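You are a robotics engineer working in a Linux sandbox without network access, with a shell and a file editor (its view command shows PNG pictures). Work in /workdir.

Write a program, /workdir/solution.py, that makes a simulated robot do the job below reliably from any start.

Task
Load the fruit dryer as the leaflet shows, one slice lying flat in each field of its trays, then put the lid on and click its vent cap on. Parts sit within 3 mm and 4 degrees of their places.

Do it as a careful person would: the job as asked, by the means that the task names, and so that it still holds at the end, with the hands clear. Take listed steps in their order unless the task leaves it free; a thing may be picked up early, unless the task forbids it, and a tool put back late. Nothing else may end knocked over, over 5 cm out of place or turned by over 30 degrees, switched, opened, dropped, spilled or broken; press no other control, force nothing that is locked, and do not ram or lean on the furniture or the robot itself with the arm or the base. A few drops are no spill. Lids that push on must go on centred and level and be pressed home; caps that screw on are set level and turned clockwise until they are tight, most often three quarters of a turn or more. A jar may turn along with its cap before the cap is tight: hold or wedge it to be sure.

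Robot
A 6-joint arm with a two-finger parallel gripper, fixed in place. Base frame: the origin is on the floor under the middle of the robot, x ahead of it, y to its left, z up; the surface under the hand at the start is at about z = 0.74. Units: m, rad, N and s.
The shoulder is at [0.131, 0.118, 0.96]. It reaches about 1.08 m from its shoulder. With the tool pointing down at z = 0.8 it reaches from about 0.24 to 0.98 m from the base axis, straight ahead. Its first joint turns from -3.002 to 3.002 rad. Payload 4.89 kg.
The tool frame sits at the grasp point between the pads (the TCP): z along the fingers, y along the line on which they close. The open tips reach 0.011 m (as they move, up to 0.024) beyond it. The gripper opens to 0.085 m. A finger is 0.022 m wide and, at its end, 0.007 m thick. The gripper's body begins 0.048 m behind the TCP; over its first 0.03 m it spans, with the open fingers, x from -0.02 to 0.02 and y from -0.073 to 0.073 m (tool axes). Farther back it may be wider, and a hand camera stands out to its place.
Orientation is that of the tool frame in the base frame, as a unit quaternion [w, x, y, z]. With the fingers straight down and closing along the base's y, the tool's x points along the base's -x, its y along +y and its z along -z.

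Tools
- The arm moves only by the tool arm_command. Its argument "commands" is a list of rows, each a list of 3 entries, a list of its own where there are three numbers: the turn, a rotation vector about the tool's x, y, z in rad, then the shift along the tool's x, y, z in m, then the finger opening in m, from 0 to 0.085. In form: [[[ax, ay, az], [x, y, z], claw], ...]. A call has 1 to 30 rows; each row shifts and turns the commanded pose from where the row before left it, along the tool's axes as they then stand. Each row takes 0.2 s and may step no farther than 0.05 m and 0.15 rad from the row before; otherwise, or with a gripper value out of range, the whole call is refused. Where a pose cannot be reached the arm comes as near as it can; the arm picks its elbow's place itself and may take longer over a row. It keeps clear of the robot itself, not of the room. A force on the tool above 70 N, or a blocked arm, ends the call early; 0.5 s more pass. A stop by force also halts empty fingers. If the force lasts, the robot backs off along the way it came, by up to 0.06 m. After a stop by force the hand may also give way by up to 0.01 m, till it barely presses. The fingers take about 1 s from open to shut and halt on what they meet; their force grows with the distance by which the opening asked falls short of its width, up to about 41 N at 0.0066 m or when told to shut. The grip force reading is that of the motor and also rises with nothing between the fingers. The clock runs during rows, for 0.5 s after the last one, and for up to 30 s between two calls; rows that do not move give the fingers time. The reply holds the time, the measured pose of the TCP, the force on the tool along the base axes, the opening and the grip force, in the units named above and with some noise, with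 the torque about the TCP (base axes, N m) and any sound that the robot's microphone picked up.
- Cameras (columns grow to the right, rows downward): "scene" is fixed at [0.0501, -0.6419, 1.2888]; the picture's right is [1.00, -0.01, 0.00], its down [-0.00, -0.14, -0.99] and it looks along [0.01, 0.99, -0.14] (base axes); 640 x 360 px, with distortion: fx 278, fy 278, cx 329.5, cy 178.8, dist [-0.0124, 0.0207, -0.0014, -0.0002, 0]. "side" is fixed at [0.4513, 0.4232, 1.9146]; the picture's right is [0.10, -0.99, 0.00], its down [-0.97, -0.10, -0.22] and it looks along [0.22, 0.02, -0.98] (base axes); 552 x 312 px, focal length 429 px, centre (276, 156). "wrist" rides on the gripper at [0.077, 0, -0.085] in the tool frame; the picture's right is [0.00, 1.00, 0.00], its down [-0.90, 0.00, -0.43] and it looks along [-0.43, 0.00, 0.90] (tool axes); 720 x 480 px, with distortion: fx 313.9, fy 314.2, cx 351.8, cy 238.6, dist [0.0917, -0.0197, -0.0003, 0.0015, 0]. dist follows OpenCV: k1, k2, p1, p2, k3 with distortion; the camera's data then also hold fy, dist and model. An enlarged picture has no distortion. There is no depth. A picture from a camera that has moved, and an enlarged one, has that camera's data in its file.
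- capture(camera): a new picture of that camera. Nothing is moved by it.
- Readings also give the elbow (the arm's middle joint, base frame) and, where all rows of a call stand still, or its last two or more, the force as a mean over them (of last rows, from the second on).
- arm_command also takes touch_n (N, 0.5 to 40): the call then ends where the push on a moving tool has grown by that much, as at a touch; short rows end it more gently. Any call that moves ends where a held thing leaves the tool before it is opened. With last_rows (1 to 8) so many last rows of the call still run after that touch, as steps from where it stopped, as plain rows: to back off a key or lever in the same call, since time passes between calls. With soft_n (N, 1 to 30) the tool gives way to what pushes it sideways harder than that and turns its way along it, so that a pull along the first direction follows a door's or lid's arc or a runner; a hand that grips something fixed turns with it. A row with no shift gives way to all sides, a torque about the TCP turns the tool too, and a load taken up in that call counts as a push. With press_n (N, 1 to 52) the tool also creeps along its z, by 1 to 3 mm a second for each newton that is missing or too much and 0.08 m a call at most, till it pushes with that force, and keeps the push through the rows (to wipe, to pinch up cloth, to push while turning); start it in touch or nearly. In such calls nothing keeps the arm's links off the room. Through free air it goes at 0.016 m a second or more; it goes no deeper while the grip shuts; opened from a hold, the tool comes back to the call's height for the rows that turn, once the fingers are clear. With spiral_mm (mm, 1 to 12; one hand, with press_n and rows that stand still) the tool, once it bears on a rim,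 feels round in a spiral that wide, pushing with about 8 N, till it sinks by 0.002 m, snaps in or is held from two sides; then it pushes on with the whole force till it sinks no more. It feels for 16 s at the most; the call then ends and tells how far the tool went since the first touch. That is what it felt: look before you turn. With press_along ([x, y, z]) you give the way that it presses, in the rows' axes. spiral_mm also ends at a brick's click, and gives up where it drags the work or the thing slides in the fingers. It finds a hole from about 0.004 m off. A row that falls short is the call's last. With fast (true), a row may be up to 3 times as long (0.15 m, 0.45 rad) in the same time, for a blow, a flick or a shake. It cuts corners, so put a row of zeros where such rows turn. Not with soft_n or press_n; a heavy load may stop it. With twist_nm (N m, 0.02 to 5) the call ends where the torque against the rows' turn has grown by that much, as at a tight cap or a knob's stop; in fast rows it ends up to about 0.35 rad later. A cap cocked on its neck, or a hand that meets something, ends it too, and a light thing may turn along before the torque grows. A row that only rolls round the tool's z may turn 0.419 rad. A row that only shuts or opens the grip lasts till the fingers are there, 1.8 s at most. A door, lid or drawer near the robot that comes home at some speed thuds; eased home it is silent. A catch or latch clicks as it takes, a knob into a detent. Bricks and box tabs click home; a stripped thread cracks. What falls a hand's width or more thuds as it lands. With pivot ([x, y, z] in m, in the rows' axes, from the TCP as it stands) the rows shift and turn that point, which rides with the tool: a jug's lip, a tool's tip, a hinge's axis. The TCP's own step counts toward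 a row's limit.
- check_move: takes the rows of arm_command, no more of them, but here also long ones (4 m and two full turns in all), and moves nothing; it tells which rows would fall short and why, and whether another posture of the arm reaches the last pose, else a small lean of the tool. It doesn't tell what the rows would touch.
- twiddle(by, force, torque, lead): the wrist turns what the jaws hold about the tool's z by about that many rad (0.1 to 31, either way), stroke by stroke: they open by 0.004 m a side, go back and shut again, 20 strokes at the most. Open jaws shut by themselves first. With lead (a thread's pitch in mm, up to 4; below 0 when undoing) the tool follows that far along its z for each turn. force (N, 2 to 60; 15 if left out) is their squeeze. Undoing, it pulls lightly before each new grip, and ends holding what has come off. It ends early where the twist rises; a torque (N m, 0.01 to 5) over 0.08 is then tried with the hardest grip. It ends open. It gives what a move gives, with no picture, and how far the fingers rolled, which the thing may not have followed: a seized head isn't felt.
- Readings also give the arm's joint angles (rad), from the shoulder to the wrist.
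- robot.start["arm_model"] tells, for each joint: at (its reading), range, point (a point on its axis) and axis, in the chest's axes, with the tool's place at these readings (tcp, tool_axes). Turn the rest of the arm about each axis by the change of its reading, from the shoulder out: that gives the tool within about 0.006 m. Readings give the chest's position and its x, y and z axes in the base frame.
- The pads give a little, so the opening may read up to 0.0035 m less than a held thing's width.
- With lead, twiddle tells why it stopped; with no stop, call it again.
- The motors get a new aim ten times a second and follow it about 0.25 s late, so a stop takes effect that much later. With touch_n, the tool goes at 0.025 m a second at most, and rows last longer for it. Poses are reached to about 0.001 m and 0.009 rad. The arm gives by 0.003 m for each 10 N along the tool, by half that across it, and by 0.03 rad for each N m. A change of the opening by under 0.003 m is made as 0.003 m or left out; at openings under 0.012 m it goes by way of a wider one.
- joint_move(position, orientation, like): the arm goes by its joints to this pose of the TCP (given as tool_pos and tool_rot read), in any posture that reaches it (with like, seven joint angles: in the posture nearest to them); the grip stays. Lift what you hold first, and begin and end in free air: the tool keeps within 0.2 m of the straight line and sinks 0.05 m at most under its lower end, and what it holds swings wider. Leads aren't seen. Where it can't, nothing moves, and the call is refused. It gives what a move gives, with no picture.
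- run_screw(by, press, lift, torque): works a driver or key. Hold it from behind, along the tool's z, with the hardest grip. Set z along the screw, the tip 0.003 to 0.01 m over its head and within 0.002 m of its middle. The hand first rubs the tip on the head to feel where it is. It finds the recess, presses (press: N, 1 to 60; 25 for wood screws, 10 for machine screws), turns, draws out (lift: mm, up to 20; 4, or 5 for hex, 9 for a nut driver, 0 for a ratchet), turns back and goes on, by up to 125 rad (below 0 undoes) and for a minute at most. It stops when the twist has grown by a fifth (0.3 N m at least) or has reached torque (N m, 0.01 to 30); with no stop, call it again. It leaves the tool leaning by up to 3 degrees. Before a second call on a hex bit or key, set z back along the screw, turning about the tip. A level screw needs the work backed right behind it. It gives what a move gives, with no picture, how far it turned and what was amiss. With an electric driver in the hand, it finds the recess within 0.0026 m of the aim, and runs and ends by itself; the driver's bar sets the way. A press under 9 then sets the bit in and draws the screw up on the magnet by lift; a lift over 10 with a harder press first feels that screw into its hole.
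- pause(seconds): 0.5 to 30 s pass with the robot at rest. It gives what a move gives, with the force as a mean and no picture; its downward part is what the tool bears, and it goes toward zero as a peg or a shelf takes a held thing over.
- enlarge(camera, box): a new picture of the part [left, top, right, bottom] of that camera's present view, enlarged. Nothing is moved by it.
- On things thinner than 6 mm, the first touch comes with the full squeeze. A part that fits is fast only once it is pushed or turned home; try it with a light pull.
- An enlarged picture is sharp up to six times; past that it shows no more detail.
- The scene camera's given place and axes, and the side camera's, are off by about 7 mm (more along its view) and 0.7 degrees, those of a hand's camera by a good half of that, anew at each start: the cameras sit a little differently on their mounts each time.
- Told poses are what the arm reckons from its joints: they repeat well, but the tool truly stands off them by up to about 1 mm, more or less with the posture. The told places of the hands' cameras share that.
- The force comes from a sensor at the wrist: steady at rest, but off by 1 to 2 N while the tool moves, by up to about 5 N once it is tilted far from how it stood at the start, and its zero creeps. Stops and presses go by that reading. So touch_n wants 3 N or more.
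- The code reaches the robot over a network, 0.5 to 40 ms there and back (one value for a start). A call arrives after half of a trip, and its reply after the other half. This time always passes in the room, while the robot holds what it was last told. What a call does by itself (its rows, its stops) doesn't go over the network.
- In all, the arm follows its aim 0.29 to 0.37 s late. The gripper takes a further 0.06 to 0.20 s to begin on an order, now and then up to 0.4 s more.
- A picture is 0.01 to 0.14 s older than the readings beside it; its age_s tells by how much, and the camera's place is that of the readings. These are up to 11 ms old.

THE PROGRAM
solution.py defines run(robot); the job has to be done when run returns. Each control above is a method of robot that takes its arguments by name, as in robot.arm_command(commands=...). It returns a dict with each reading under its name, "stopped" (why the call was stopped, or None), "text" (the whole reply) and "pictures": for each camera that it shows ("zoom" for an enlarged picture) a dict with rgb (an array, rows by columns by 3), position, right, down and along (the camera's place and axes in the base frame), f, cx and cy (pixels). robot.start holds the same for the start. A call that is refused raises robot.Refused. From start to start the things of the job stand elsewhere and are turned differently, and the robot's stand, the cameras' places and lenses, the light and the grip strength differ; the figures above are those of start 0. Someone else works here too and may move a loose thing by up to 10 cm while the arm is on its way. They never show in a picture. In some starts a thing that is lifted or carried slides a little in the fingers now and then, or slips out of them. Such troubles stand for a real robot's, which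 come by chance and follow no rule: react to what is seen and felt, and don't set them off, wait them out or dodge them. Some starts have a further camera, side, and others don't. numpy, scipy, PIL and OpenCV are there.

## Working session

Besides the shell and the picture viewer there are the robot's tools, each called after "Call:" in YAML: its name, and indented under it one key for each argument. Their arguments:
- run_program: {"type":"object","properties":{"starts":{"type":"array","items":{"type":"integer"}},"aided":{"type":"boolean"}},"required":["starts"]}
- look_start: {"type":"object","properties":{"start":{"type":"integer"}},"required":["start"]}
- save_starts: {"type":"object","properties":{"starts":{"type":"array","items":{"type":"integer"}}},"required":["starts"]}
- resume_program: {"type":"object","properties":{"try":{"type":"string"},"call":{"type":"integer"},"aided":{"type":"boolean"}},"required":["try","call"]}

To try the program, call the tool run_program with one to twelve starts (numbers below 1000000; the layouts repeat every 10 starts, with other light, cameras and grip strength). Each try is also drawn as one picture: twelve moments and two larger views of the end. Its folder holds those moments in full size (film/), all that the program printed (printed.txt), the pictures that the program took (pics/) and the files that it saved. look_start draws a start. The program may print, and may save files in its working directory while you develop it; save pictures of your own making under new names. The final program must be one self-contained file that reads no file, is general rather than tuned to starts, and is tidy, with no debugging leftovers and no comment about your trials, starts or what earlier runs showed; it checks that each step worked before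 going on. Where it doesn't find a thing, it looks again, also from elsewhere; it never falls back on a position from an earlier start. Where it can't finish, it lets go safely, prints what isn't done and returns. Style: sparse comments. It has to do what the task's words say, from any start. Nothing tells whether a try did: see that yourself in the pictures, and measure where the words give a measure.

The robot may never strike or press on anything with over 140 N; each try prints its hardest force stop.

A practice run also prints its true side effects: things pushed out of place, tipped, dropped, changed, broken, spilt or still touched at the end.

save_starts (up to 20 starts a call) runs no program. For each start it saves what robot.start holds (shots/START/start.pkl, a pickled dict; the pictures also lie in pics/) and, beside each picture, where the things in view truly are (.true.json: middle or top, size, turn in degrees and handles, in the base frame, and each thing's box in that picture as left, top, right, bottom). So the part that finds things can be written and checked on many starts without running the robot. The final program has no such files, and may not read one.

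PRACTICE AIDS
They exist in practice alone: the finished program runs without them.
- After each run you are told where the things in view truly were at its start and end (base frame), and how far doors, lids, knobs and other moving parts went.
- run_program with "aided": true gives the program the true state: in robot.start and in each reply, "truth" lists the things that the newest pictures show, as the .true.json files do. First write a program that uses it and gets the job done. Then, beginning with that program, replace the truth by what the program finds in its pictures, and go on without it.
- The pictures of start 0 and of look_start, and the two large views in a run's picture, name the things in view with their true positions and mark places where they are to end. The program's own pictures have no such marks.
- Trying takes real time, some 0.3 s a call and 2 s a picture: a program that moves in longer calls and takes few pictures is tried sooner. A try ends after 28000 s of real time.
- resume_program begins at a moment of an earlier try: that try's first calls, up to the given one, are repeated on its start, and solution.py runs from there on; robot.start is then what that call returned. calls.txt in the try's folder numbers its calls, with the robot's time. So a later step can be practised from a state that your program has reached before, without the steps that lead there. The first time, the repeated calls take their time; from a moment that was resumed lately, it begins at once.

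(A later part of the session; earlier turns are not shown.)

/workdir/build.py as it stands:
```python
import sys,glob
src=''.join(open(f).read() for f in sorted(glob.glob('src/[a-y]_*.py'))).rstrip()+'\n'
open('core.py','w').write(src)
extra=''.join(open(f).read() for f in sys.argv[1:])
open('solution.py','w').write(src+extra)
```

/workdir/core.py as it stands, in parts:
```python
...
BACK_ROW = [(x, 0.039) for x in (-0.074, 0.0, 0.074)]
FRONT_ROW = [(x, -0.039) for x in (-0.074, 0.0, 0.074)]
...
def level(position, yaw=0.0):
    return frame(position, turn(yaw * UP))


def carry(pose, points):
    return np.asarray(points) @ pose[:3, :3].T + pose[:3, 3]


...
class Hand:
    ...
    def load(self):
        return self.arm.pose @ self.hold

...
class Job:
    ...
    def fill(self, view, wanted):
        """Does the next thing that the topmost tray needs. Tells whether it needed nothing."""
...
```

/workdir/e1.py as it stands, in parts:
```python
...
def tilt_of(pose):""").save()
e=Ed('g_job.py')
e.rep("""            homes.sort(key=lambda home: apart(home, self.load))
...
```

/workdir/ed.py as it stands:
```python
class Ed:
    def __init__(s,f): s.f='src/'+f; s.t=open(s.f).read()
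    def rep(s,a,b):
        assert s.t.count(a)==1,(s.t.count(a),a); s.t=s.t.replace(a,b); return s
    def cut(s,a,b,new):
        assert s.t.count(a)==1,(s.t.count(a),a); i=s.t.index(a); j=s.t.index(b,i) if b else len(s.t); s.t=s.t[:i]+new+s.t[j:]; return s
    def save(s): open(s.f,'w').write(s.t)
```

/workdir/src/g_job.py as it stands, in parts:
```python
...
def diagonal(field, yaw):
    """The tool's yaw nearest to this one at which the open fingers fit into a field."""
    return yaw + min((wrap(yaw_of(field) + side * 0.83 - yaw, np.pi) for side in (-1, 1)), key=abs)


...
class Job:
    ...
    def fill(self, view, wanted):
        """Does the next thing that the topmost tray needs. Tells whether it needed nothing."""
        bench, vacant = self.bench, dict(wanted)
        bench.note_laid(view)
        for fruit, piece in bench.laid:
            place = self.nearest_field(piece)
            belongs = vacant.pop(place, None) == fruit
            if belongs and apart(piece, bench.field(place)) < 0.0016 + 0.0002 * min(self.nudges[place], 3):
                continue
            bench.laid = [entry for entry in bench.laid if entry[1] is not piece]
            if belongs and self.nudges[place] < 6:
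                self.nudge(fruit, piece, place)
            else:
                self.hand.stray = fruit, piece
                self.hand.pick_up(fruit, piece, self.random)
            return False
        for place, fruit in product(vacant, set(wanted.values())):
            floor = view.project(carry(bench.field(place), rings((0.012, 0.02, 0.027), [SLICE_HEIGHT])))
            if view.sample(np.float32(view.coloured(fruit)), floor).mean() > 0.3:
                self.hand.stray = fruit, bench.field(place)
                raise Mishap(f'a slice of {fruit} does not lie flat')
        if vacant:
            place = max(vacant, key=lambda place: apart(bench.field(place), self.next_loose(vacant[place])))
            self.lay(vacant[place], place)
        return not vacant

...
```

```bash
cd /workdir && cat src/f_bench.py && cat src/c_arm.py
```

```text
# ---------------------------------------------------------------- the table

CAMERA_AT = np.array([0.077, 0.0, -0.085])
GAZE = np.array([-0.2, 0.0, 0.98])
ANY_YAW = np.arange(0, np.pi, 0.05)


class Bench:
    """Where the hand camera has last seen the dryer and the loose things."""

    def __init__(self, robot, arm):
        self.robot, self.arm = robot, arm
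        self.mount, self.balance = np.eye(4), np.ones(3)
        self.table, self.base = 0.74, None
        self.stack, self.laid, self.board = [], [], []
        self.loose = {kind: [] for kind in KINDS}
        self.homes = {kind: [] for kind in KINDS}
        self.askew = 0.0

    def seat(self, number):
        """The pose of the part that lies on that many others above the base."""
        return raised(self.base, BASE_HEIGHT + number * TRAY_PITCH)

    @property
    def top(self):
        return self.seat(len(self.stack) - 1)

    def field(self, place):
        return self.top @ level((*place, FLOOR))

    @property
    def cruise(self):
        """A height at which the tool, and what it holds, clears everything."""
        return self.table + BASE_HEIGHT + LIP + len(self.stack) * TRAY_PITCH + 0.055

    def blocks(self):
        blocks = [part_block(self.base, BASE_HEIGHT + (len(self.stack) - 1) * TRAY_PITCH)]
        blocks += blocks_of(self.stack[-1], self.top) if self.stack else [part_block(self.base, BASE_HEIGHT + LIP)]
        return blocks + self.board + [block for kind, pose in self.things() for block in blocks_of(kind, pose)]

    def blocks_above(self, pose):
        return [block for block in self.blocks() if top_of(block) > pose[2, 3] + 0.005]

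    def things(self):
        return self.laid + [(kind, pose) for kind, poses in self.loose.items() for pose in poses]

    def relief(self, margin=0.0):
        return Relief(self.table, self.blocks(), margin)

    def on_stack(self, pose):
        return clearance(pose[None, :3, 3] * (1, 1, 0), [part_block(self.base, 0)]) < 0

    def in_sight(self, pose, view):
        dryer = part_block(self.base, BASE_HEIGHT + len(self.stack) * TRAY_PITCH)
        return clearance(np.linspace(pose[:3, 3], view.pose[:3, 3], 40), [dryer]) > 0

    def lies_free(self, kind, pose):
        """Whether a thing lies flat on the table, or a slice on the board, with room to take it."""
        grounds = [self.table] + [top_of(block) for block in self.board if kind in SLICES]
        room = clearance(carry(pose, body_of(kind)), self.blocks_above(pose))
        return (tilt_of(pose) < (0.12 if KINDS[kind].radius else 0.04)
                and min(abs(pose[2, 3] - ground) for ground in grounds) < 0.004
                and room > (0.005 if KINDS[kind].radius else -0.003))

    def capture(self):
        return {**self.arm.reply, **self.robot.capture(camera='wrist')}

    def look(self):
        return View(self.capture(), self.mount, self.balance)

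    def go_to_see(self, point, distance, yaw=0.0, lean=0.0):
        """Far out, the hand leans more, and then turns to face outward."""
        outward = wrap(np.arctan2(point[1], point[0]) - yaw)
        for share, lean in product(np.linspace(0, 1, 6), np.arange(lean, 1.0, 0.05)):
            rotation = pointing(yaw + share * outward + self.askew, lean)
            pose = frame(point - rotation @ (distance * GAZE + CAMERA_AT), rotation)
            if self.arm.reaches(pose):
                break
        self.arm.travel(self.arm.drawn_in(pose), self.cruise)

    def look_at(self, point, distance, yaw=0.0):
        self.go_to_see(point, distance, yaw)
        return self.look()

    def sweep(self):
        """Views of the table all round the robot, those near the dryer first."""
        spots = [(0.8, 0.5), (0.6, 0.25), (0.62, 0.85), (0.92, 0.9), (0.9, 0.15), (0.62, -0.35), (0.9, -0.35)]
        for radius, bearing in spots if self.base is None else spots[:5]:
            yield self.look_at(radius * heading(bearing) + self.table * UP, 0.42, bearing)

    def facing(self):
        """The yaw at which the camera looks across the dryer, away from the robot."""
        bearing = bearing_of(self.base)
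        return bearing + wrap(yaw_of(self.base) + np.pi / 2 - bearing, np.pi)

    def base_in(self, view):
        score, place = view.scan(GRILLE, self.table, count=1)[0]
        if score > 0.6:
            return view.scan(BASE, self.table, ANY_YAW, place[:3, 3], 0.008, count=1)[0][1]
        return None

    def find_base(self):
        self.base = None
        for view in self.sweep():
            self.base = self.base_in(view)
            if self.base is not None:
                return self.calibrate()
        raise Mishap('the dryer is not in sight')

    def calibrate(self):
        """Fits the camera's place on the hand, and the base, to views from several sides."""
        replies, facing = [], self.facing()
        for aside, distance, yaw, lean in ((0, 0.19, 1.3, 0), (0.16, 0.27, 0, 0), (0, 0.26, 0, 0.35),
                                           (-0.16, 0.27, 0, 0), (0, 0.19, -1.3, 0), (0, 0.19, 0, 0), (0, 0.3, 0, 0)):
            self.go_to_see(self.seat(0)[:3, 3] + aside * heading(facing + np.pi / 2), distance, facing + yaw, lean)
            replies.append(self.capture())
        views = [View(reply, np.eye(4), self.balance) for reply in replies]
        fits = [fit(view, BASE, self.base, np.array([0.01, 0.01, 0.006, 0.02, 0.02, 0.04]), 0.014) for view in views]
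        if min(found.support for found in fits) < 0.6:
            raise Mishap('the dryer is not where it was')
        traces = [view.trace(BASE, found.pose, 0.0012)[0] for view, found in zip(views, fits)]

        def misfits(values):
            mount, base = altered(np.eye(4), values[:6]), altered(self.base, values[6:])
            return [view.misfit(trace, base, view.told @ mount) for view, trace in zip(views, traces)]

        leeway = np.r_[[0.005] * 3, [0.015] * 3, [0.02] * 3, 0.0005, 0.0005, 0.1]
        values, _ = solve(lambda values: np.concatenate(misfits(values)), np.zeros(12), leeway, (30, 10, 3, 1, 1, 1))
        if max(np.median(np.abs(errors)) for errors in misfits(values)) > 0.9:
            raise Mishap('the views of the dryer disagree')
        self.mount, self.table = altered(np.eye(4), values[:6]), self.table + values[8]
        self.base = level(self.base[:3, 3] + values[6:9], yaw_of(self.base) + values[11])
        plate = views[-1].colour(carry(self.base, outline(0.016, BASE_HEIGHT, ANY)[:, :3]))
        grey = np.median(plate, axis=0)
        self.balance = self.balance * grey.mean() / grey
        self.find_knob([View(reply, self.mount, self.balance) for reply in replies])

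    def find_knob(self, views):
        front = list(product(np.arange(-0.1, 0.1, 0.003), [-HALF_WIDTH - 0.008], np.arange(0.012, 0.05, 0.003)))
        sides = [self.base, self.base @ level((0, 0, 0), np.pi)]
        shares = [max(teal(view.colour(carry(side, front))) for view in views
                      if carry(np.linalg.inv(side), view.pose[:3, 3])[1] < 0.2) for side in sides]
        if max(shares) < 0.01:
            raise Mishap('the knob of the dryer is not in sight')
        self.base = sides[np.argmax(shares)]

    def follow_stack(self, view, anywhere=True):
        """Measures the dryer anew by its topmost part. Tells whether the view shows it."""
        kind = self.stack[-1] if self.stack else None
        rise = self.top[2, 3] - self.table if kind else 0.0

        def check(guess):
            if kind:
                return measure(view, kind, guess, LYING)
            found = fit(view, BASE, guess, LYING, 0.0031)
            return found.pose if found.support > 0.7 else None

        pose = check(raised(self.base, rise))
        if pose is None and anywhere:
            yaws = yaw_of(self.base) + np.arange(-12, 13) * 0.05
            guess = (view.scan(KINDS[kind].outline, self.table + rise, yaws, self.base[:3, 3], 0.16, 1)[0][1]
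                     if kind else self.base_in(view))
            pose = None if guess is None else check(alike(guess, self.base))
        if pose is not None:
            self.base = level((*pose[:2, 3], self.table), yaw_of(pose))
        return pose is not None

    def view_stack(self):
        """A view from above that shows the dryer where it now stands."""
        self.arm.opening = OPEN
        for distance, yaw in ((0.24, 0), (0.36, 0), (0.24, 0), (0.3, 0.7), (0.24, 0), (0.3, -0.7), (0.24, 0)):
            before = self.base
            view = self.look_at(raised(self.seat(len(self.stack)), LIP)[:3, 3], distance, self.facing() + yaw)
            if self.follow_stack(view) and apart(before, self.base) < 0.02 and distance < 0.3:
                return view
        raise Mishap('the dryer is not where it was')

    def note(self, view, kind):
        """Brings the loose things of a kind up to date with a view, and lists those in it."""
        round_one, found = KINDS[kind].radius, []
        spacing = 0.04 if round_one else 0.14
        places = view.scan(KINDS[kind].outline, self.table + BOARD_HEIGHT * (kind in SLICES),
                           (0.0,) if round_one else ANY_YAW, count=10 if round_one else 4)
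        for score, guess in places:
            if score < (0.25 if round_one else 0.3) or kind == 'lid' and roughness(view, guess) > 1.3:
                continue
            pose = measure(view, kind, guess, LYING)
            if kind == 'tray' and pose is not None and slatted(view, pose) < 0.8:
                continue
            if pose is not None and self.in_sight(pose, view) and all(apart(pose, other) > spacing for other in found):
                found.append(pose)
        self.loose[kind] = found + [old for old in self.loose[kind] if all(apart(old, new) > spacing for new in found)]
        return found

    def forget(self, kind, pose):
        self.loose[kind] = [other for other in self.loose[kind] if apart(other, pose) > 0.02]

    def survey(self):
        for view in self.sweep():
            for kind in KINDS:
                self.note(view, kind)
        self.homes = {kind: self.homes[kind] or list(self.loose[kind]) for kind in KINDS}
        self.board = [Block(level((*home[:2, 3], self.table), yaw_of(self.base)), 0.045, 0.045, BOARD_HEIGHT, 0.01)
                      for fruit in SLICES for home in self.homes[fruit]]

    def hint(self, kind):
        """Where a loose thing of this kind was last seen, the nearest to the robot; None if nowhere."""
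        if not self.loose[kind]:
            self.survey()
        return min(self.loose[kind], key=range_of, default=None)

    def note_laid(self, view):
        """Finds the kind and pose of each slice that lies in the topmost tray."""
        known, self.laid = self.laid, []
        for fruit in SLICES:
            for score, guess in view.scan(SLICE_OUTLINES[fruit], self.top[2, 3] + FLOOR,
                                          around=self.base[:3, 3], within=0.13, count=8):
                if score > 0.25 and self.on_stack(guess):
                    pose = measure(view, fruit, guess, LYING)
                    if pose is not None and all(apart(pose, other) > 0.04 for _, other in self.laid):
                        self.laid.append((fruit, pose))
        self.laid += [(fruit, pose) for fruit, pose in known
                      if has_flesh(view, fruit, pose) and all(apart(pose, other) > 0.02 for _, other in self.laid)]

    def views_round(self, pose, distance):
        point = np.r_[pose[:2, 3], self.table + (self.cruise - self.table) * 0.3]
        for yaw, lean in ((1.3, 0.3), (0, 0.3), (-1.3, 0.3), (0, -0.2)):
            self.go_to_see(point, distance, bearing_of(pose) + yaw, lean)
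            yield self.look()

    def find_stray(self, kind, near):
        """The pose, however it is tilted, of a thing that was lost near there."""
        def hunt(views, around):
            return Hunt(list(views), kind, self.things(), self.relief(-0.002)).run(around)

        distance, enough = (0.33, 0.5) if KINDS[kind].radius else (0.42, 0.42)
        for swept in (False, True):
            found, score = hunt(self.sweep() if swept else self.views_round(near, distance), near)
            if swept or score > 0.15 and apart(found, near) > 0.1:
                found, score = hunt(self.views_round(found, 0.33), found)
            if score > enough:
                return found
        raise Mishap(f'the {kind} is not in sight')


# ---------------------------------------------------------------- the arm

FIRST_JOINT = np.array([0.06, 0.0, 0.0])
SIDE_STEP, ARM_LENGTH, WRIST_LINK, HAND_LENGTH = 0.1333, 0.805, 0.0997, 0.2422
ROLL_LIMIT = 2.98
TOUCH = 4.0


def still(opening):
    return [[0, 0, 0], [0, 0, 0], float(opening)]


class Arm:
    """Straight moves of the tool, with the latest readings."""

    def __init__(self, robot):
        self.robot, self.reply = robot, robot.start
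        self.aim, self.opening = self.pose, min(self.width, OPEN)
        self.shoulder = robot.start['chest position'] + FIRST_JOINT
        self.heard_snap = False

    @property
    def pose(self):
        return tool_pose(self.reply)

    @property
    def width(self):
        return self.reply['width']

    @property
    def force(self):
        return np.array(self.reply['ft_force'])

    @property
    def felt_slip(self):
        return 'left the tool' in (self.reply['stopped'] or '')

    def posture(self, pose):
        """How far the arm has to stretch for a pose, and how far its last joint rolls."""
        wrist = pose[:3, 3] - HAND_LENGTH * pose[:3, 2] - self.shoulder
        swing = np.arctan2(wrist[1], wrist[0]) - np.arcsin(SIDE_STEP / max(np.hypot(*wrist[:2]), SIDE_STEP))
        side = heading(swing + np.pi / 2)
        link = np.cross(pose[:3, 2], side)
        link /= np.linalg.norm(link)
        stretch = np.linalg.norm(wrist - SIDE_STEP * side - WRIST_LINK * link)
        return stretch, np.arctan2(link @ pose[:3, 1], -link @ pose[:3, 0])

    def reaches(self, *poses):
        return all(0.25 < stretch < ARM_LENGTH and abs(roll) < ROLL_LIMIT
                   for stretch, roll in map(self.posture, poses))

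    def drawn_in(self, pose):
        for _ in range(30):
            if self.posture(pose)[0] > ARM_LENGTH:
                pose = shifted(pose, -0.005 * heading(bearing_of(pose)))
        return pose

    def line(self, start, goal, step):
        """The poses after the start up to the goal, rolling the way that the last joint can go."""
        roll = self.posture(goal)[1] - self.posture(start)[1]
        roll = UP * roll * (abs(roll) > 2)
        change = change_to(goal @ frame((0, 0, 0), turn(-roll)), start)
        angle = np.linalg.norm(change[3:]) + np.linalg.norm(roll)
        count = int(max(np.linalg.norm(change[:3]) / step, angle / 0.14)) + 1
        return [altered(start, change * share) @ frame((0, 0, 0), turn(roll * share))
                for share in np.arange(1, count + 1) / count]

    def command(self, rows, **options):
        try:
            self.reply = self.robot.arm_command(commands=rows, **options)
        except self.robot.Refused as refusal:
            self.reply = {**self.reply, 'stopped': f'refused, {refusal}', 'text': ''}
        self.heard_snap |= 'heard: snap' in self.reply['text']

    def move(self, *goals, step=0.045, **options):
        """Goes through the goals, by one length of step or one for each. Tells whether it got there."""
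        poses = [self.aim]
        for goal, length in zip(goals, np.broadcast_to(step, len(goals))):
            poses += self.line(poses[-1], goal, length) + [goal] * int(length > 0.02)
        steps = [np.linalg.inv(before) @ after for before, after in zip(poses, poses[1:])]
        rows = [[turn_vector(s[:3, :3]).tolist(), s[:3, 3].tolist(), float(self.opening)] for s in steps]
        for first in range(0, len(rows), 30):
            self.command(rows[first:first + 30], **options)
            if self.reply['stopped']:
                self.aim = self.pose
                return False
        error = change_to(self.pose, goals[-1])
        if np.linalg.norm(error * (1, 1, 1, 0.15, 0.15, 0.15)) > 0.01:
            self.aim = self.pose
            return False
        self.aim = altered(goals[-1], 0.3 * error)
        return True

    def travel(self, goal, height):
        """Up to the height, across, and down to the goal."""
        start, end = (self.drawn_in(raised(pose, max(height - 0.024 - lowest_of(pose), height - pose[2, 3], 0)))
                      for pose in (self.aim, goal))
        detour = [self.drawn_in(pose) for pose in self.line(start, end, 0.06) if self.posture(pose)[0] > ARM_LENGTH]
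        path = [start, *detour, end, goal]
        path = [pose for before, pose in zip([self.aim] + path, path)
                if np.abs(change_to(pose, before)).max() > 1e-4]
        if path and not self.move(*path):
            raise Mishap(f'a move was cut short: {self.reply["stopped"] or "out of reach"}')

    def lower(self, goal, beyond=0.0):
        """Down to the goal, or that far beyond it, until a touch. Tells the height left over."""
        height = self.aim[2, 3] - goal[2, 3]
        stages = [(raised(goal, rise), 0.005) for rise in (height - 0.01, 0.007) if 0.007 <= rise < height]
        goals, steps = zip(*stages, (raised(goal, -beyond), 0.0012 if beyond else 0.002))
        self.move(*goals, step=steps, touch_n=TOUCH)
        return self.pose[2, 3] - goal[2, 3]

    def lift(self, height):
        self.move(self.drawn_in(raised(self.aim, height)), step=0.01 if height < 0.05 else 0.02)

    def feel_in(self, force):
        """Presses down, circling, until what the hand holds sinks onto its seat."""
        self.command([still(self.opening)] * 3, press_n=force, press_along=(-self.pose[2, :3]).tolist(), spiral_mm=4)
        self.aim = self.pose

    def grip(self, *openings):
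        self.opening = openings[-1]
        self.command([still(each) for each in openings])
        if self.reply['stopped']:
            self.rest()

    def grip_softly(self, openings, enough):
        """Closes to one opening after the other until the jaws, at rest, press with enough force."""
        for opening in openings:
            self.grip(opening + 0.0062, opening + 0.0031, opening, opening, opening)
            for _ in range(3):
                force = self.reply['gripper_force']
                if force > 9 or force < enough and self.width > opening + 0.001:
                    self.rest()
            if self.reply['gripper_force'] >= enough:
                return

    def rest(self):
        self.reply = self.robot.pause(seconds=1.0)
        self.aim = self.pose
```

```bash
cd /workdir && cat > t56.py <<'E'
"""How the slices' offsets in their fields change over a try (truth), and what the program measured at the last fill."""
import sys,re
from dv import *
np.set_printoptions(precision=1,suppress=True,linewidth=200)
for spec in sys.argv[1:]:
    d=glob.glob(f'runs/{int(spec.split("/")[0]):03d}_start{spec.split("/")[1]}')[0]
    last=None
    for f in sorted(glob.glob(d+'/p[0-9]*.pkl')):
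        T=pickle.load(open(f,'rb')).get('truth') or []
        trays=[x for x in T if x['name']=='drying tray' and abs(x['centre'][2]-0.814)<0.003]
        if not trays: continue
        t=trays[0]; P=level(t['centre'],np.radians(t['yaw']))
        S=sorted((tuple(x['centre'][:2]) for x in T if 'pine' in x['name'] and abs(x['centre'][2]-0.812)<0.003))
        row=(tuple(t['centre'][:2]),t['yaw'],tuple(S))
        if row!=last and len(S)>=5:
            E=[min(((np.array(s)-carry(P,(*p,0))[:2])*1e3 for p in BACK_ROW+FRONT_ROW),key=np.linalg.norm) for s in S]
            print(f[-7:-4],np.array(t['centre'][:2])*1e3,t['yaw'],*E)
            last=row
E
python t56.py 31/93937 31/71714 31/60600; grep -n "fill = True" runs/031_start93937/log.txt; grep -n "PIC 4[3-9]\|PIC 5[0-2]" runs/031_start93937/log.txt
```

```text
041 [767. 455.] -92.0 [-1.4  1.6] [-0.   1.6] [-0.6  0.7] [-1.   1.4] [-0.6  0.4]
045 [767. 455.] -92.0 [-1.4  1.6] [-0.   1.6] [-0.6  0.7] [-1.4  1.3] [-1.   1.4] [-0.6  0.4]
054 [767. 455.] -92.0 [-0.4  0.6] [-0.   1.6] [-0.6  0.7] [-1.4  1.3] [-1.   1.4] [-0.6  0.4]
092 [768. 454.] -92.0 [-1.4  0.6] [-1.   1.6] [-1.6  1.7] [-0.4  1.3] [0.  1.4] [0.4 1.4]
045 [772. 432.] -86.0 [-0.9  0.9] [-1.1  0.7] [-1.7  1.5] [-0.9  1.3] [-0.1  1.1]
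049 [772. 432.] -86.0 [-0.9  0.9] [-1.1  0.7] [-0.3  0.5] [-1.7  1.5] [-0.9  1.3] [-0.1  1.1]
040 [770. 449.] -96.0 [0.5 0.5] [0.8 0.9] [-0.9 -0.7] [0.2 2.1] [-0.5  1.5]
049 [770. 449.] -96.0 [0.5 0.5] [0.8 0.9] [-0.9 -0.7] [0.9 1.7] [0.2 2.1] [-0.5  1.5]
1086:< fill = True
1234:< fill = True
1876:< fill = True
1015:        #136 PIC 43
1023:        #138 PIC 44
1045:  #145 PIC 45
1092:    #147 PIC 46
1107:    #154 PIC 47
1115:      #158 PIC 48
1127:    #163 PIC 49
1129:    #165 PIC 50
1131:    #167 PIC 51
1133:    #169 PIC 52
```

```bash
cd /workdir && python - <<'E'
from ed import Ed
Ed('g_job.py').rep('side * 0.83 -','side * 0.82 -').rep('< 0.0016 + 0.0002 * min(self.nudges[place], 3)','< 0.0014 + 0.0002 * min(self.nudges[place], 4)').save()
E
python build.py && awk 'length>120' solution.py | wc -l && python -c "import solution" && (python -m pyflakes solution.py 2>&1 | head) ; cat src/a_geo.py src/d_things.py
```

```text
0
python3.13: No module named pyflakes
"""Loads the fruit dryer as its leaflet shows, by the hand camera and by touch.

A part's frame lies in the middle of its underside, x along its long side.
The dryer's y points away from its knob. Poses are 4 x 4 matrices.
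"""
from collections import Counter, namedtuple
from copy import copy
from itertools import groupby, product

import cv2
import numpy as np
from scipy.ndimage import gaussian_filter1d
from scipy.spatial.transform import Rotation

HALF_LENGTH, HALF_WIDTH = 0.118, 0.082
BASE_HEIGHT, TRAY_PITCH, LIP = 0.058, 0.028, 0.005
FLOOR, RIB_TOP, SPINE_TOP = 0.009, 0.014, 0.026
RIB_AT, SLAT_PITCH, SPINE_WIDTH, WALL_WIDTH = 0.037, 0.00925, 0.005, 0.007
FRAME_TOP, GLASS_TOP, NECK_TOP, NECK_RADIUS, NECK_BORE = 0.016, 0.018, 0.036, 0.014, 0.011
CAP_RADIUS, CAP_HEIGHT = 0.019, 0.020
BOARD_HEIGHT, SLICE_HEIGHT = 0.012, 0.010
SLICE_RADIUS = {'pineapple': 0.029, 'orange': 0.028, 'kiwi': 0.023}

BACK_ROW = [(x, 0.039) for x in (-0.074, 0.0, 0.074)]
FRONT_ROW = [(x, -0.039) for x in (-0.074, 0.0, 0.074)]
LEAFLET = [
    dict.fromkeys(BACK_ROW + FRONT_ROW, 'pineapple'),
    {**dict.fromkeys(BACK_ROW, 'orange'), **dict.fromkeys(FRONT_ROW, 'kiwi')},
]

OPEN = 0.085
UP = np.array([0.0, 0.0, 1.0])


class Mishap(Exception):
    """A step went wrong; it may be tried again after a new look."""


# ---------------------------------------------------------------- geometry

def frame(position, rotation=np.eye(3)):
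    pose = np.eye(4)
    pose[:3, :3], pose[:3, 3] = rotation, position
    return pose


def turn(vector):
    return cv2.Rodrigues(np.asarray(vector, float))[0]


def turn_vector(rotation):
    return Rotation.from_matrix(rotation).as_rotvec()


def level(position, yaw=0.0):
    return frame(position, turn(yaw * UP))


def carry(pose, points):
    return np.asarray(points) @ pose[:3, :3].T + pose[:3, 3]


def carry_all(poses, points):
    return np.einsum('nij,mj->nmi', poses[:, :3, :3], points, optimize=True) + poses[:, None, :3, 3]


def shifted(pose, shift):
    return frame(pose[:3, 3] + shift, pose[:3, :3])


def altered(pose, change):
    return frame(pose[:3, 3] + change[:3], turn(change[3:6]) @ pose[:3, :3])


def change_to(goal, pose):
    return np.r_[goal[:3, 3] - pose[:3, 3], turn_vector(goal[:3, :3] @ pose[:3, :3].T)]


def raised(pose, height):
    return shifted(pose, height * UP)


def at_height(pose, z):
    return raised(pose, z - pose[2, 3])


def heading(angle):
    return np.array([np.cos(angle), np.sin(angle), 0.0])


def wrap(angle, period=2 * np.pi):
    return (angle + period / 2) % period - period / 2


def yaw_of(pose):
    return np.arctan2(pose[1, 0], pose[0, 0])


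def bearing_of(pose):
    return np.arctan2(pose[1, 3], pose[0, 3])


def range_of(pose):
    return np.hypot(*pose[:2, 3])


def tilt_of(pose):
    return np.arccos(np.clip(pose[2, 2], -1, 1))


def apart(a, b):
    return np.hypot(*(a[:2, 3] - b[:2, 3]))


def alike(pose, other):
    """Of the two ways to read a half-turn symmetric part, the one nearer to other."""
    return pose if pose[:3, 0] @ other[:3, 0] >= 0 else pose @ level((0, 0, 0), np.pi)


def rings(radii, heights, count=24):
    return np.array([r * heading(a) + z * UP for z in heights for r in radii
                     for a in np.arange(count) * 2 * np.pi / count])


def pointing(yaw, lean=0.0):
    """Fingers down, the camera looking along yaw, the tips leaning that way too."""
    return turn(yaw * UP) @ turn([0, -lean, 0]) @ np.diag([-1.0, 1.0, -1.0])


def tip_length(width):
    return np.interp(width, [0.007, 0.025, 0.0464, 0.0585, 0.0665, 0.085],
                     [0.0235, 0.0232, 0.021, 0.0189, 0.0168, 0.0102])


def hand_hulls(width):
    """Convex pieces of the fingers and the palm, in the tool frame."""
    inner, tip = width / 2, tip_length(width)
    pieces = [
        [(0.011, inner, inner + 0.0065, tip), (0.011, inner, inner + 0.0065, tip - 0.038)],
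        [(0.0075, inner, inner + 0.012, tip - 0.004), (0.0075, inner, inner + 0.014, tip - 0.036)],
        [(0.019, inner - 0.001, inner + 0.016, tip - 0.038),
         (0.019, inner - 0.004, inner + 0.037, tip - 0.048),
         (0.019, 0.008, 0.066 + inner / 6, -0.075)],
        [(0.030, 0.0, 0.036, -0.066), (0.038, 0.0, 0.066, -0.1)],
    ]
    return [np.array([(sx * x, side * y, z) for x, near, far, z in piece
                      for y in (near, far) for sx in (-1, 1)])
            for piece in pieces for side in (-1, 1)]


def hand_points(width):
    camera = np.array(list(product((0.05, 0.105), (-0.025, 0.025), (-0.065, -0.12))))
    box = np.array(list(product((-0.04, -0.07), (-0.025, 0.025), (-0.078, -0.125))))
    points = [rings([0.046], np.linspace(-0.078, -0.2, 8))]
    for hull in hand_hulls(width) + [camera, box]:
        first, second = np.triu_indices(len(hull))
        points += [hull[first] + share * (hull[second] - hull[first]) for share in (0, 1 / 3, 2 / 3)]
    return np.unique(np.vstack(points).round(4), axis=0)


def lowest_of(tool):
    return carry(tool, hand_points(OPEN))[:, 2].min()


Block = namedtuple('Block', 'pose half_x half_y height corner', defaults=[0.0])


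def clearance(points, blocks):
    """The least distance from the points to the blocks; negative inside one."""
    least = np.inf
    for block in blocks:
        local = carry(np.linalg.inv(block.pose), points)
        out = np.abs(local[:, :2]) - (block.half_x, block.half_y) + block.corner
        beside = np.hypot(*np.maximum(out, 0).T) + np.minimum(out.max(1), 0) - block.corner
        least = min(least, np.maximum(beside, local[:, 2] - block.height).min())
    return least


def part_block(pose, height):
    return Block(pose, HALF_LENGTH, HALF_WIDTH, height, 0.008)


def round_block(pose, radius, height):
    return Block(pose, radius, radius, height, radius)


def tray_blocks(pose):
    rim, wall = TRAY_PITCH + LIP, WALL_WIDTH / 2
    blocks = [part_block(pose, FLOOR), Block(pose, HALF_LENGTH, SPINE_WIDTH / 2, SPINE_TOP)]
    for side in (-1, 1):
        blocks += [Block(pose @ level((side * (HALF_LENGTH - wall), 0, 0)), wall, HALF_WIDTH, rim),
                   Block(pose @ level((0, side * (HALF_WIDTH - wall), 0)), HALF_LENGTH, wall, rim),
                   Block(pose @ level((side * RIB_AT, 0, 0)), 0.0015, HALF_WIDTH, RIB_TOP)]
    return blocks


def top_of(block):
    return block.pose[2, 3] + block.height


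class Relief:
    """A map of the heights of the table and of the blocks on it, each widened by a margin."""

    CELL, CELLS = 0.002, 1500

    def __init__(self, table, blocks, margin=0.0):
        self.map = np.full((self.CELLS, self.CELLS), table, np.float32)
        ways = rings([1.0], [0.0], 32) @ turn(0.1 * UP)
        for block in sorted(blocks, key=top_of):
            corners = np.sign(ways) * (block.half_x - block.corner, block.half_y - block.corner, 0)
            rim = carry(block.pose, corners + (block.corner + margin) * ways)
            cv2.fillConvexPoly(self.map, self.cells(rim), float(top_of(block)))

    def cells(self, points):
        return np.clip(points[..., :2] / self.CELL + self.CELLS / 2 + 0.5, 0, self.CELLS - 1).astype(np.int32)

    def depth(self, points):
        """How far the points lie under the surface."""
        cells = self.cells(points)
        return self.map[cells[..., 1], cells[..., 0]] - points[..., 2]

    def hides(self, points, eye):
        sight = (eye - points) / np.maximum(eye[2] - points[..., 2:], 0.1)
        return np.any([self.depth(points + rise * sight) > 0 for rise in (0.012, 0.03, 0.06)], axis=0)


# ---------------------------------------------------------------- the loose things

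# outline: edges to scan for; edges: to fit; support: the share of them that has to be found;
# floor and contact: the heights that the finger tips stay above and that the pads aim at;
# thickness: between the pads; play: the gap a side.
Kind = namedtuple('Kind', 'outline edges support height radius floor contact thickness play')
KINDS = {
    'tray': Kind(TRAY_RIM, TRAY, 0.6, TRAY_PITCH + LIP, None, FLOOR + 0.0015, 0.019, SPINE_WIDTH, 0.012),
    'lid': Kind(LID_FRAME, LID, 0.6, GLASS_TOP, None, GLASS_TOP + 0.0005, 0.028, 2 * NECK_RADIUS, 0.009),
    'cap': Kind(CAP, CAP, 0.6, CAP_HEIGHT, CAP_RADIUS, 0.0, 0.012, 2 * CAP_RADIUS, 0.009),
    **{fruit: Kind(SLICE_OUTLINES[fruit], SLICES[fruit], 0.65 if fruit == 'pineapple' else 0.5, SLICE_HEIGHT,
                   radius, 0.0012, 0.007, 2 * radius - 0.0028, 0.0075)
       for fruit, radius in SLICE_RADIUS.items()},
}
# The openings to try on a slice, counted from its thickness, and the force that is enough to hold it.
SOFT_GRIPS = {'pineapple': ((0.0007, 0, -0.0007), 1.0), 'orange': ((0, -0.0007), 1.0), 'kiwi': ((0, -0.001), 0.4)}
# The support needed where a thing lies in the fingers.
HELD_SUPPORT = {'tray': 0.6, 'lid': 0.4, 'cap': 0.6, **dict.fromkeys(SLICES, 0.68)}


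def blocks_of(kind, pose):
    if kind == 'tray':
        return tray_blocks(pose)
    if kind == 'lid':
        return [part_block(pose, GLASS_TOP), round_block(pose, NECK_RADIUS, NECK_TOP)]
    return [round_block(pose, KINDS[kind].radius, KINDS[kind].height)]


def body_of(kind):
    """Points on those faces of a thing that may come to bear on something."""
    shape = KINDS[kind]
    if shape.radius:
        return np.vstack([rings([shape.radius], (0, shape.height), 16), rings([shape.radius / 2], [0], 6)])
    return np.array(list(product(np.linspace(-1, 1, 9) * (HALF_LENGTH - 0.002),
                                 np.linspace(-1, 1, 7) * (HALF_WIDTH - 0.002), [0])))


def measure(view, kind, guess, leeway, reach=0.006, held=False):
    """The pose of a thing of this kind near the guess, or None if there is none."""
    if KINDS[kind].radius:
        leeway = leeway * (1, 1, 1, 1, 1, 0.001)
    if kind == 'tray':
        view = view.without_fruit()
    fits = [fit(view, KINDS[kind].edges * np.r_[1, narrowed, [1] * 10], guess, leeway, reach)
            for narrowed in ((0.99, 0.96) if held and kind in SLICES else (1,))]
    if kind in OTHER_LOOKS and fits[0].support < 0.9:
        fits.append(fit(view, OTHER_LOOKS[kind], guess, leeway, reach))
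    found = max(fits, key=lambda each: each.support)
    if kind == 'tray' and found.support > 0.25:
        slip = max(SLAT_PITCH * np.arange(-3, 4),
                   key=lambda slip: in_step(view, found.pose @ level((slip, 0, 0))) - 0.2 * bool(slip))
        if slip:
            found = fit(view, TRAY, found.pose @ level((slip, 0, 0)), leeway, 0.003)
        if in_step(view, found.pose) < 0.6:
            return None
        if found.support > 0.3 and slatted(view, found.pose) > 0.85:
            return found.pose
    if found.support < (HELD_SUPPORT[kind] if held else KINDS[kind].support) or found.spread > 0.003:
        return None
    if kind in SLICES and not has_flesh(view, kind, found.pose):
        return None
    if kind == 'cap' and teal(view.colour(carry(found.pose, rings((0.012, 0.016), [CAP_HEIGHT])))) < 0.4:
        return None
    return found.pose
```

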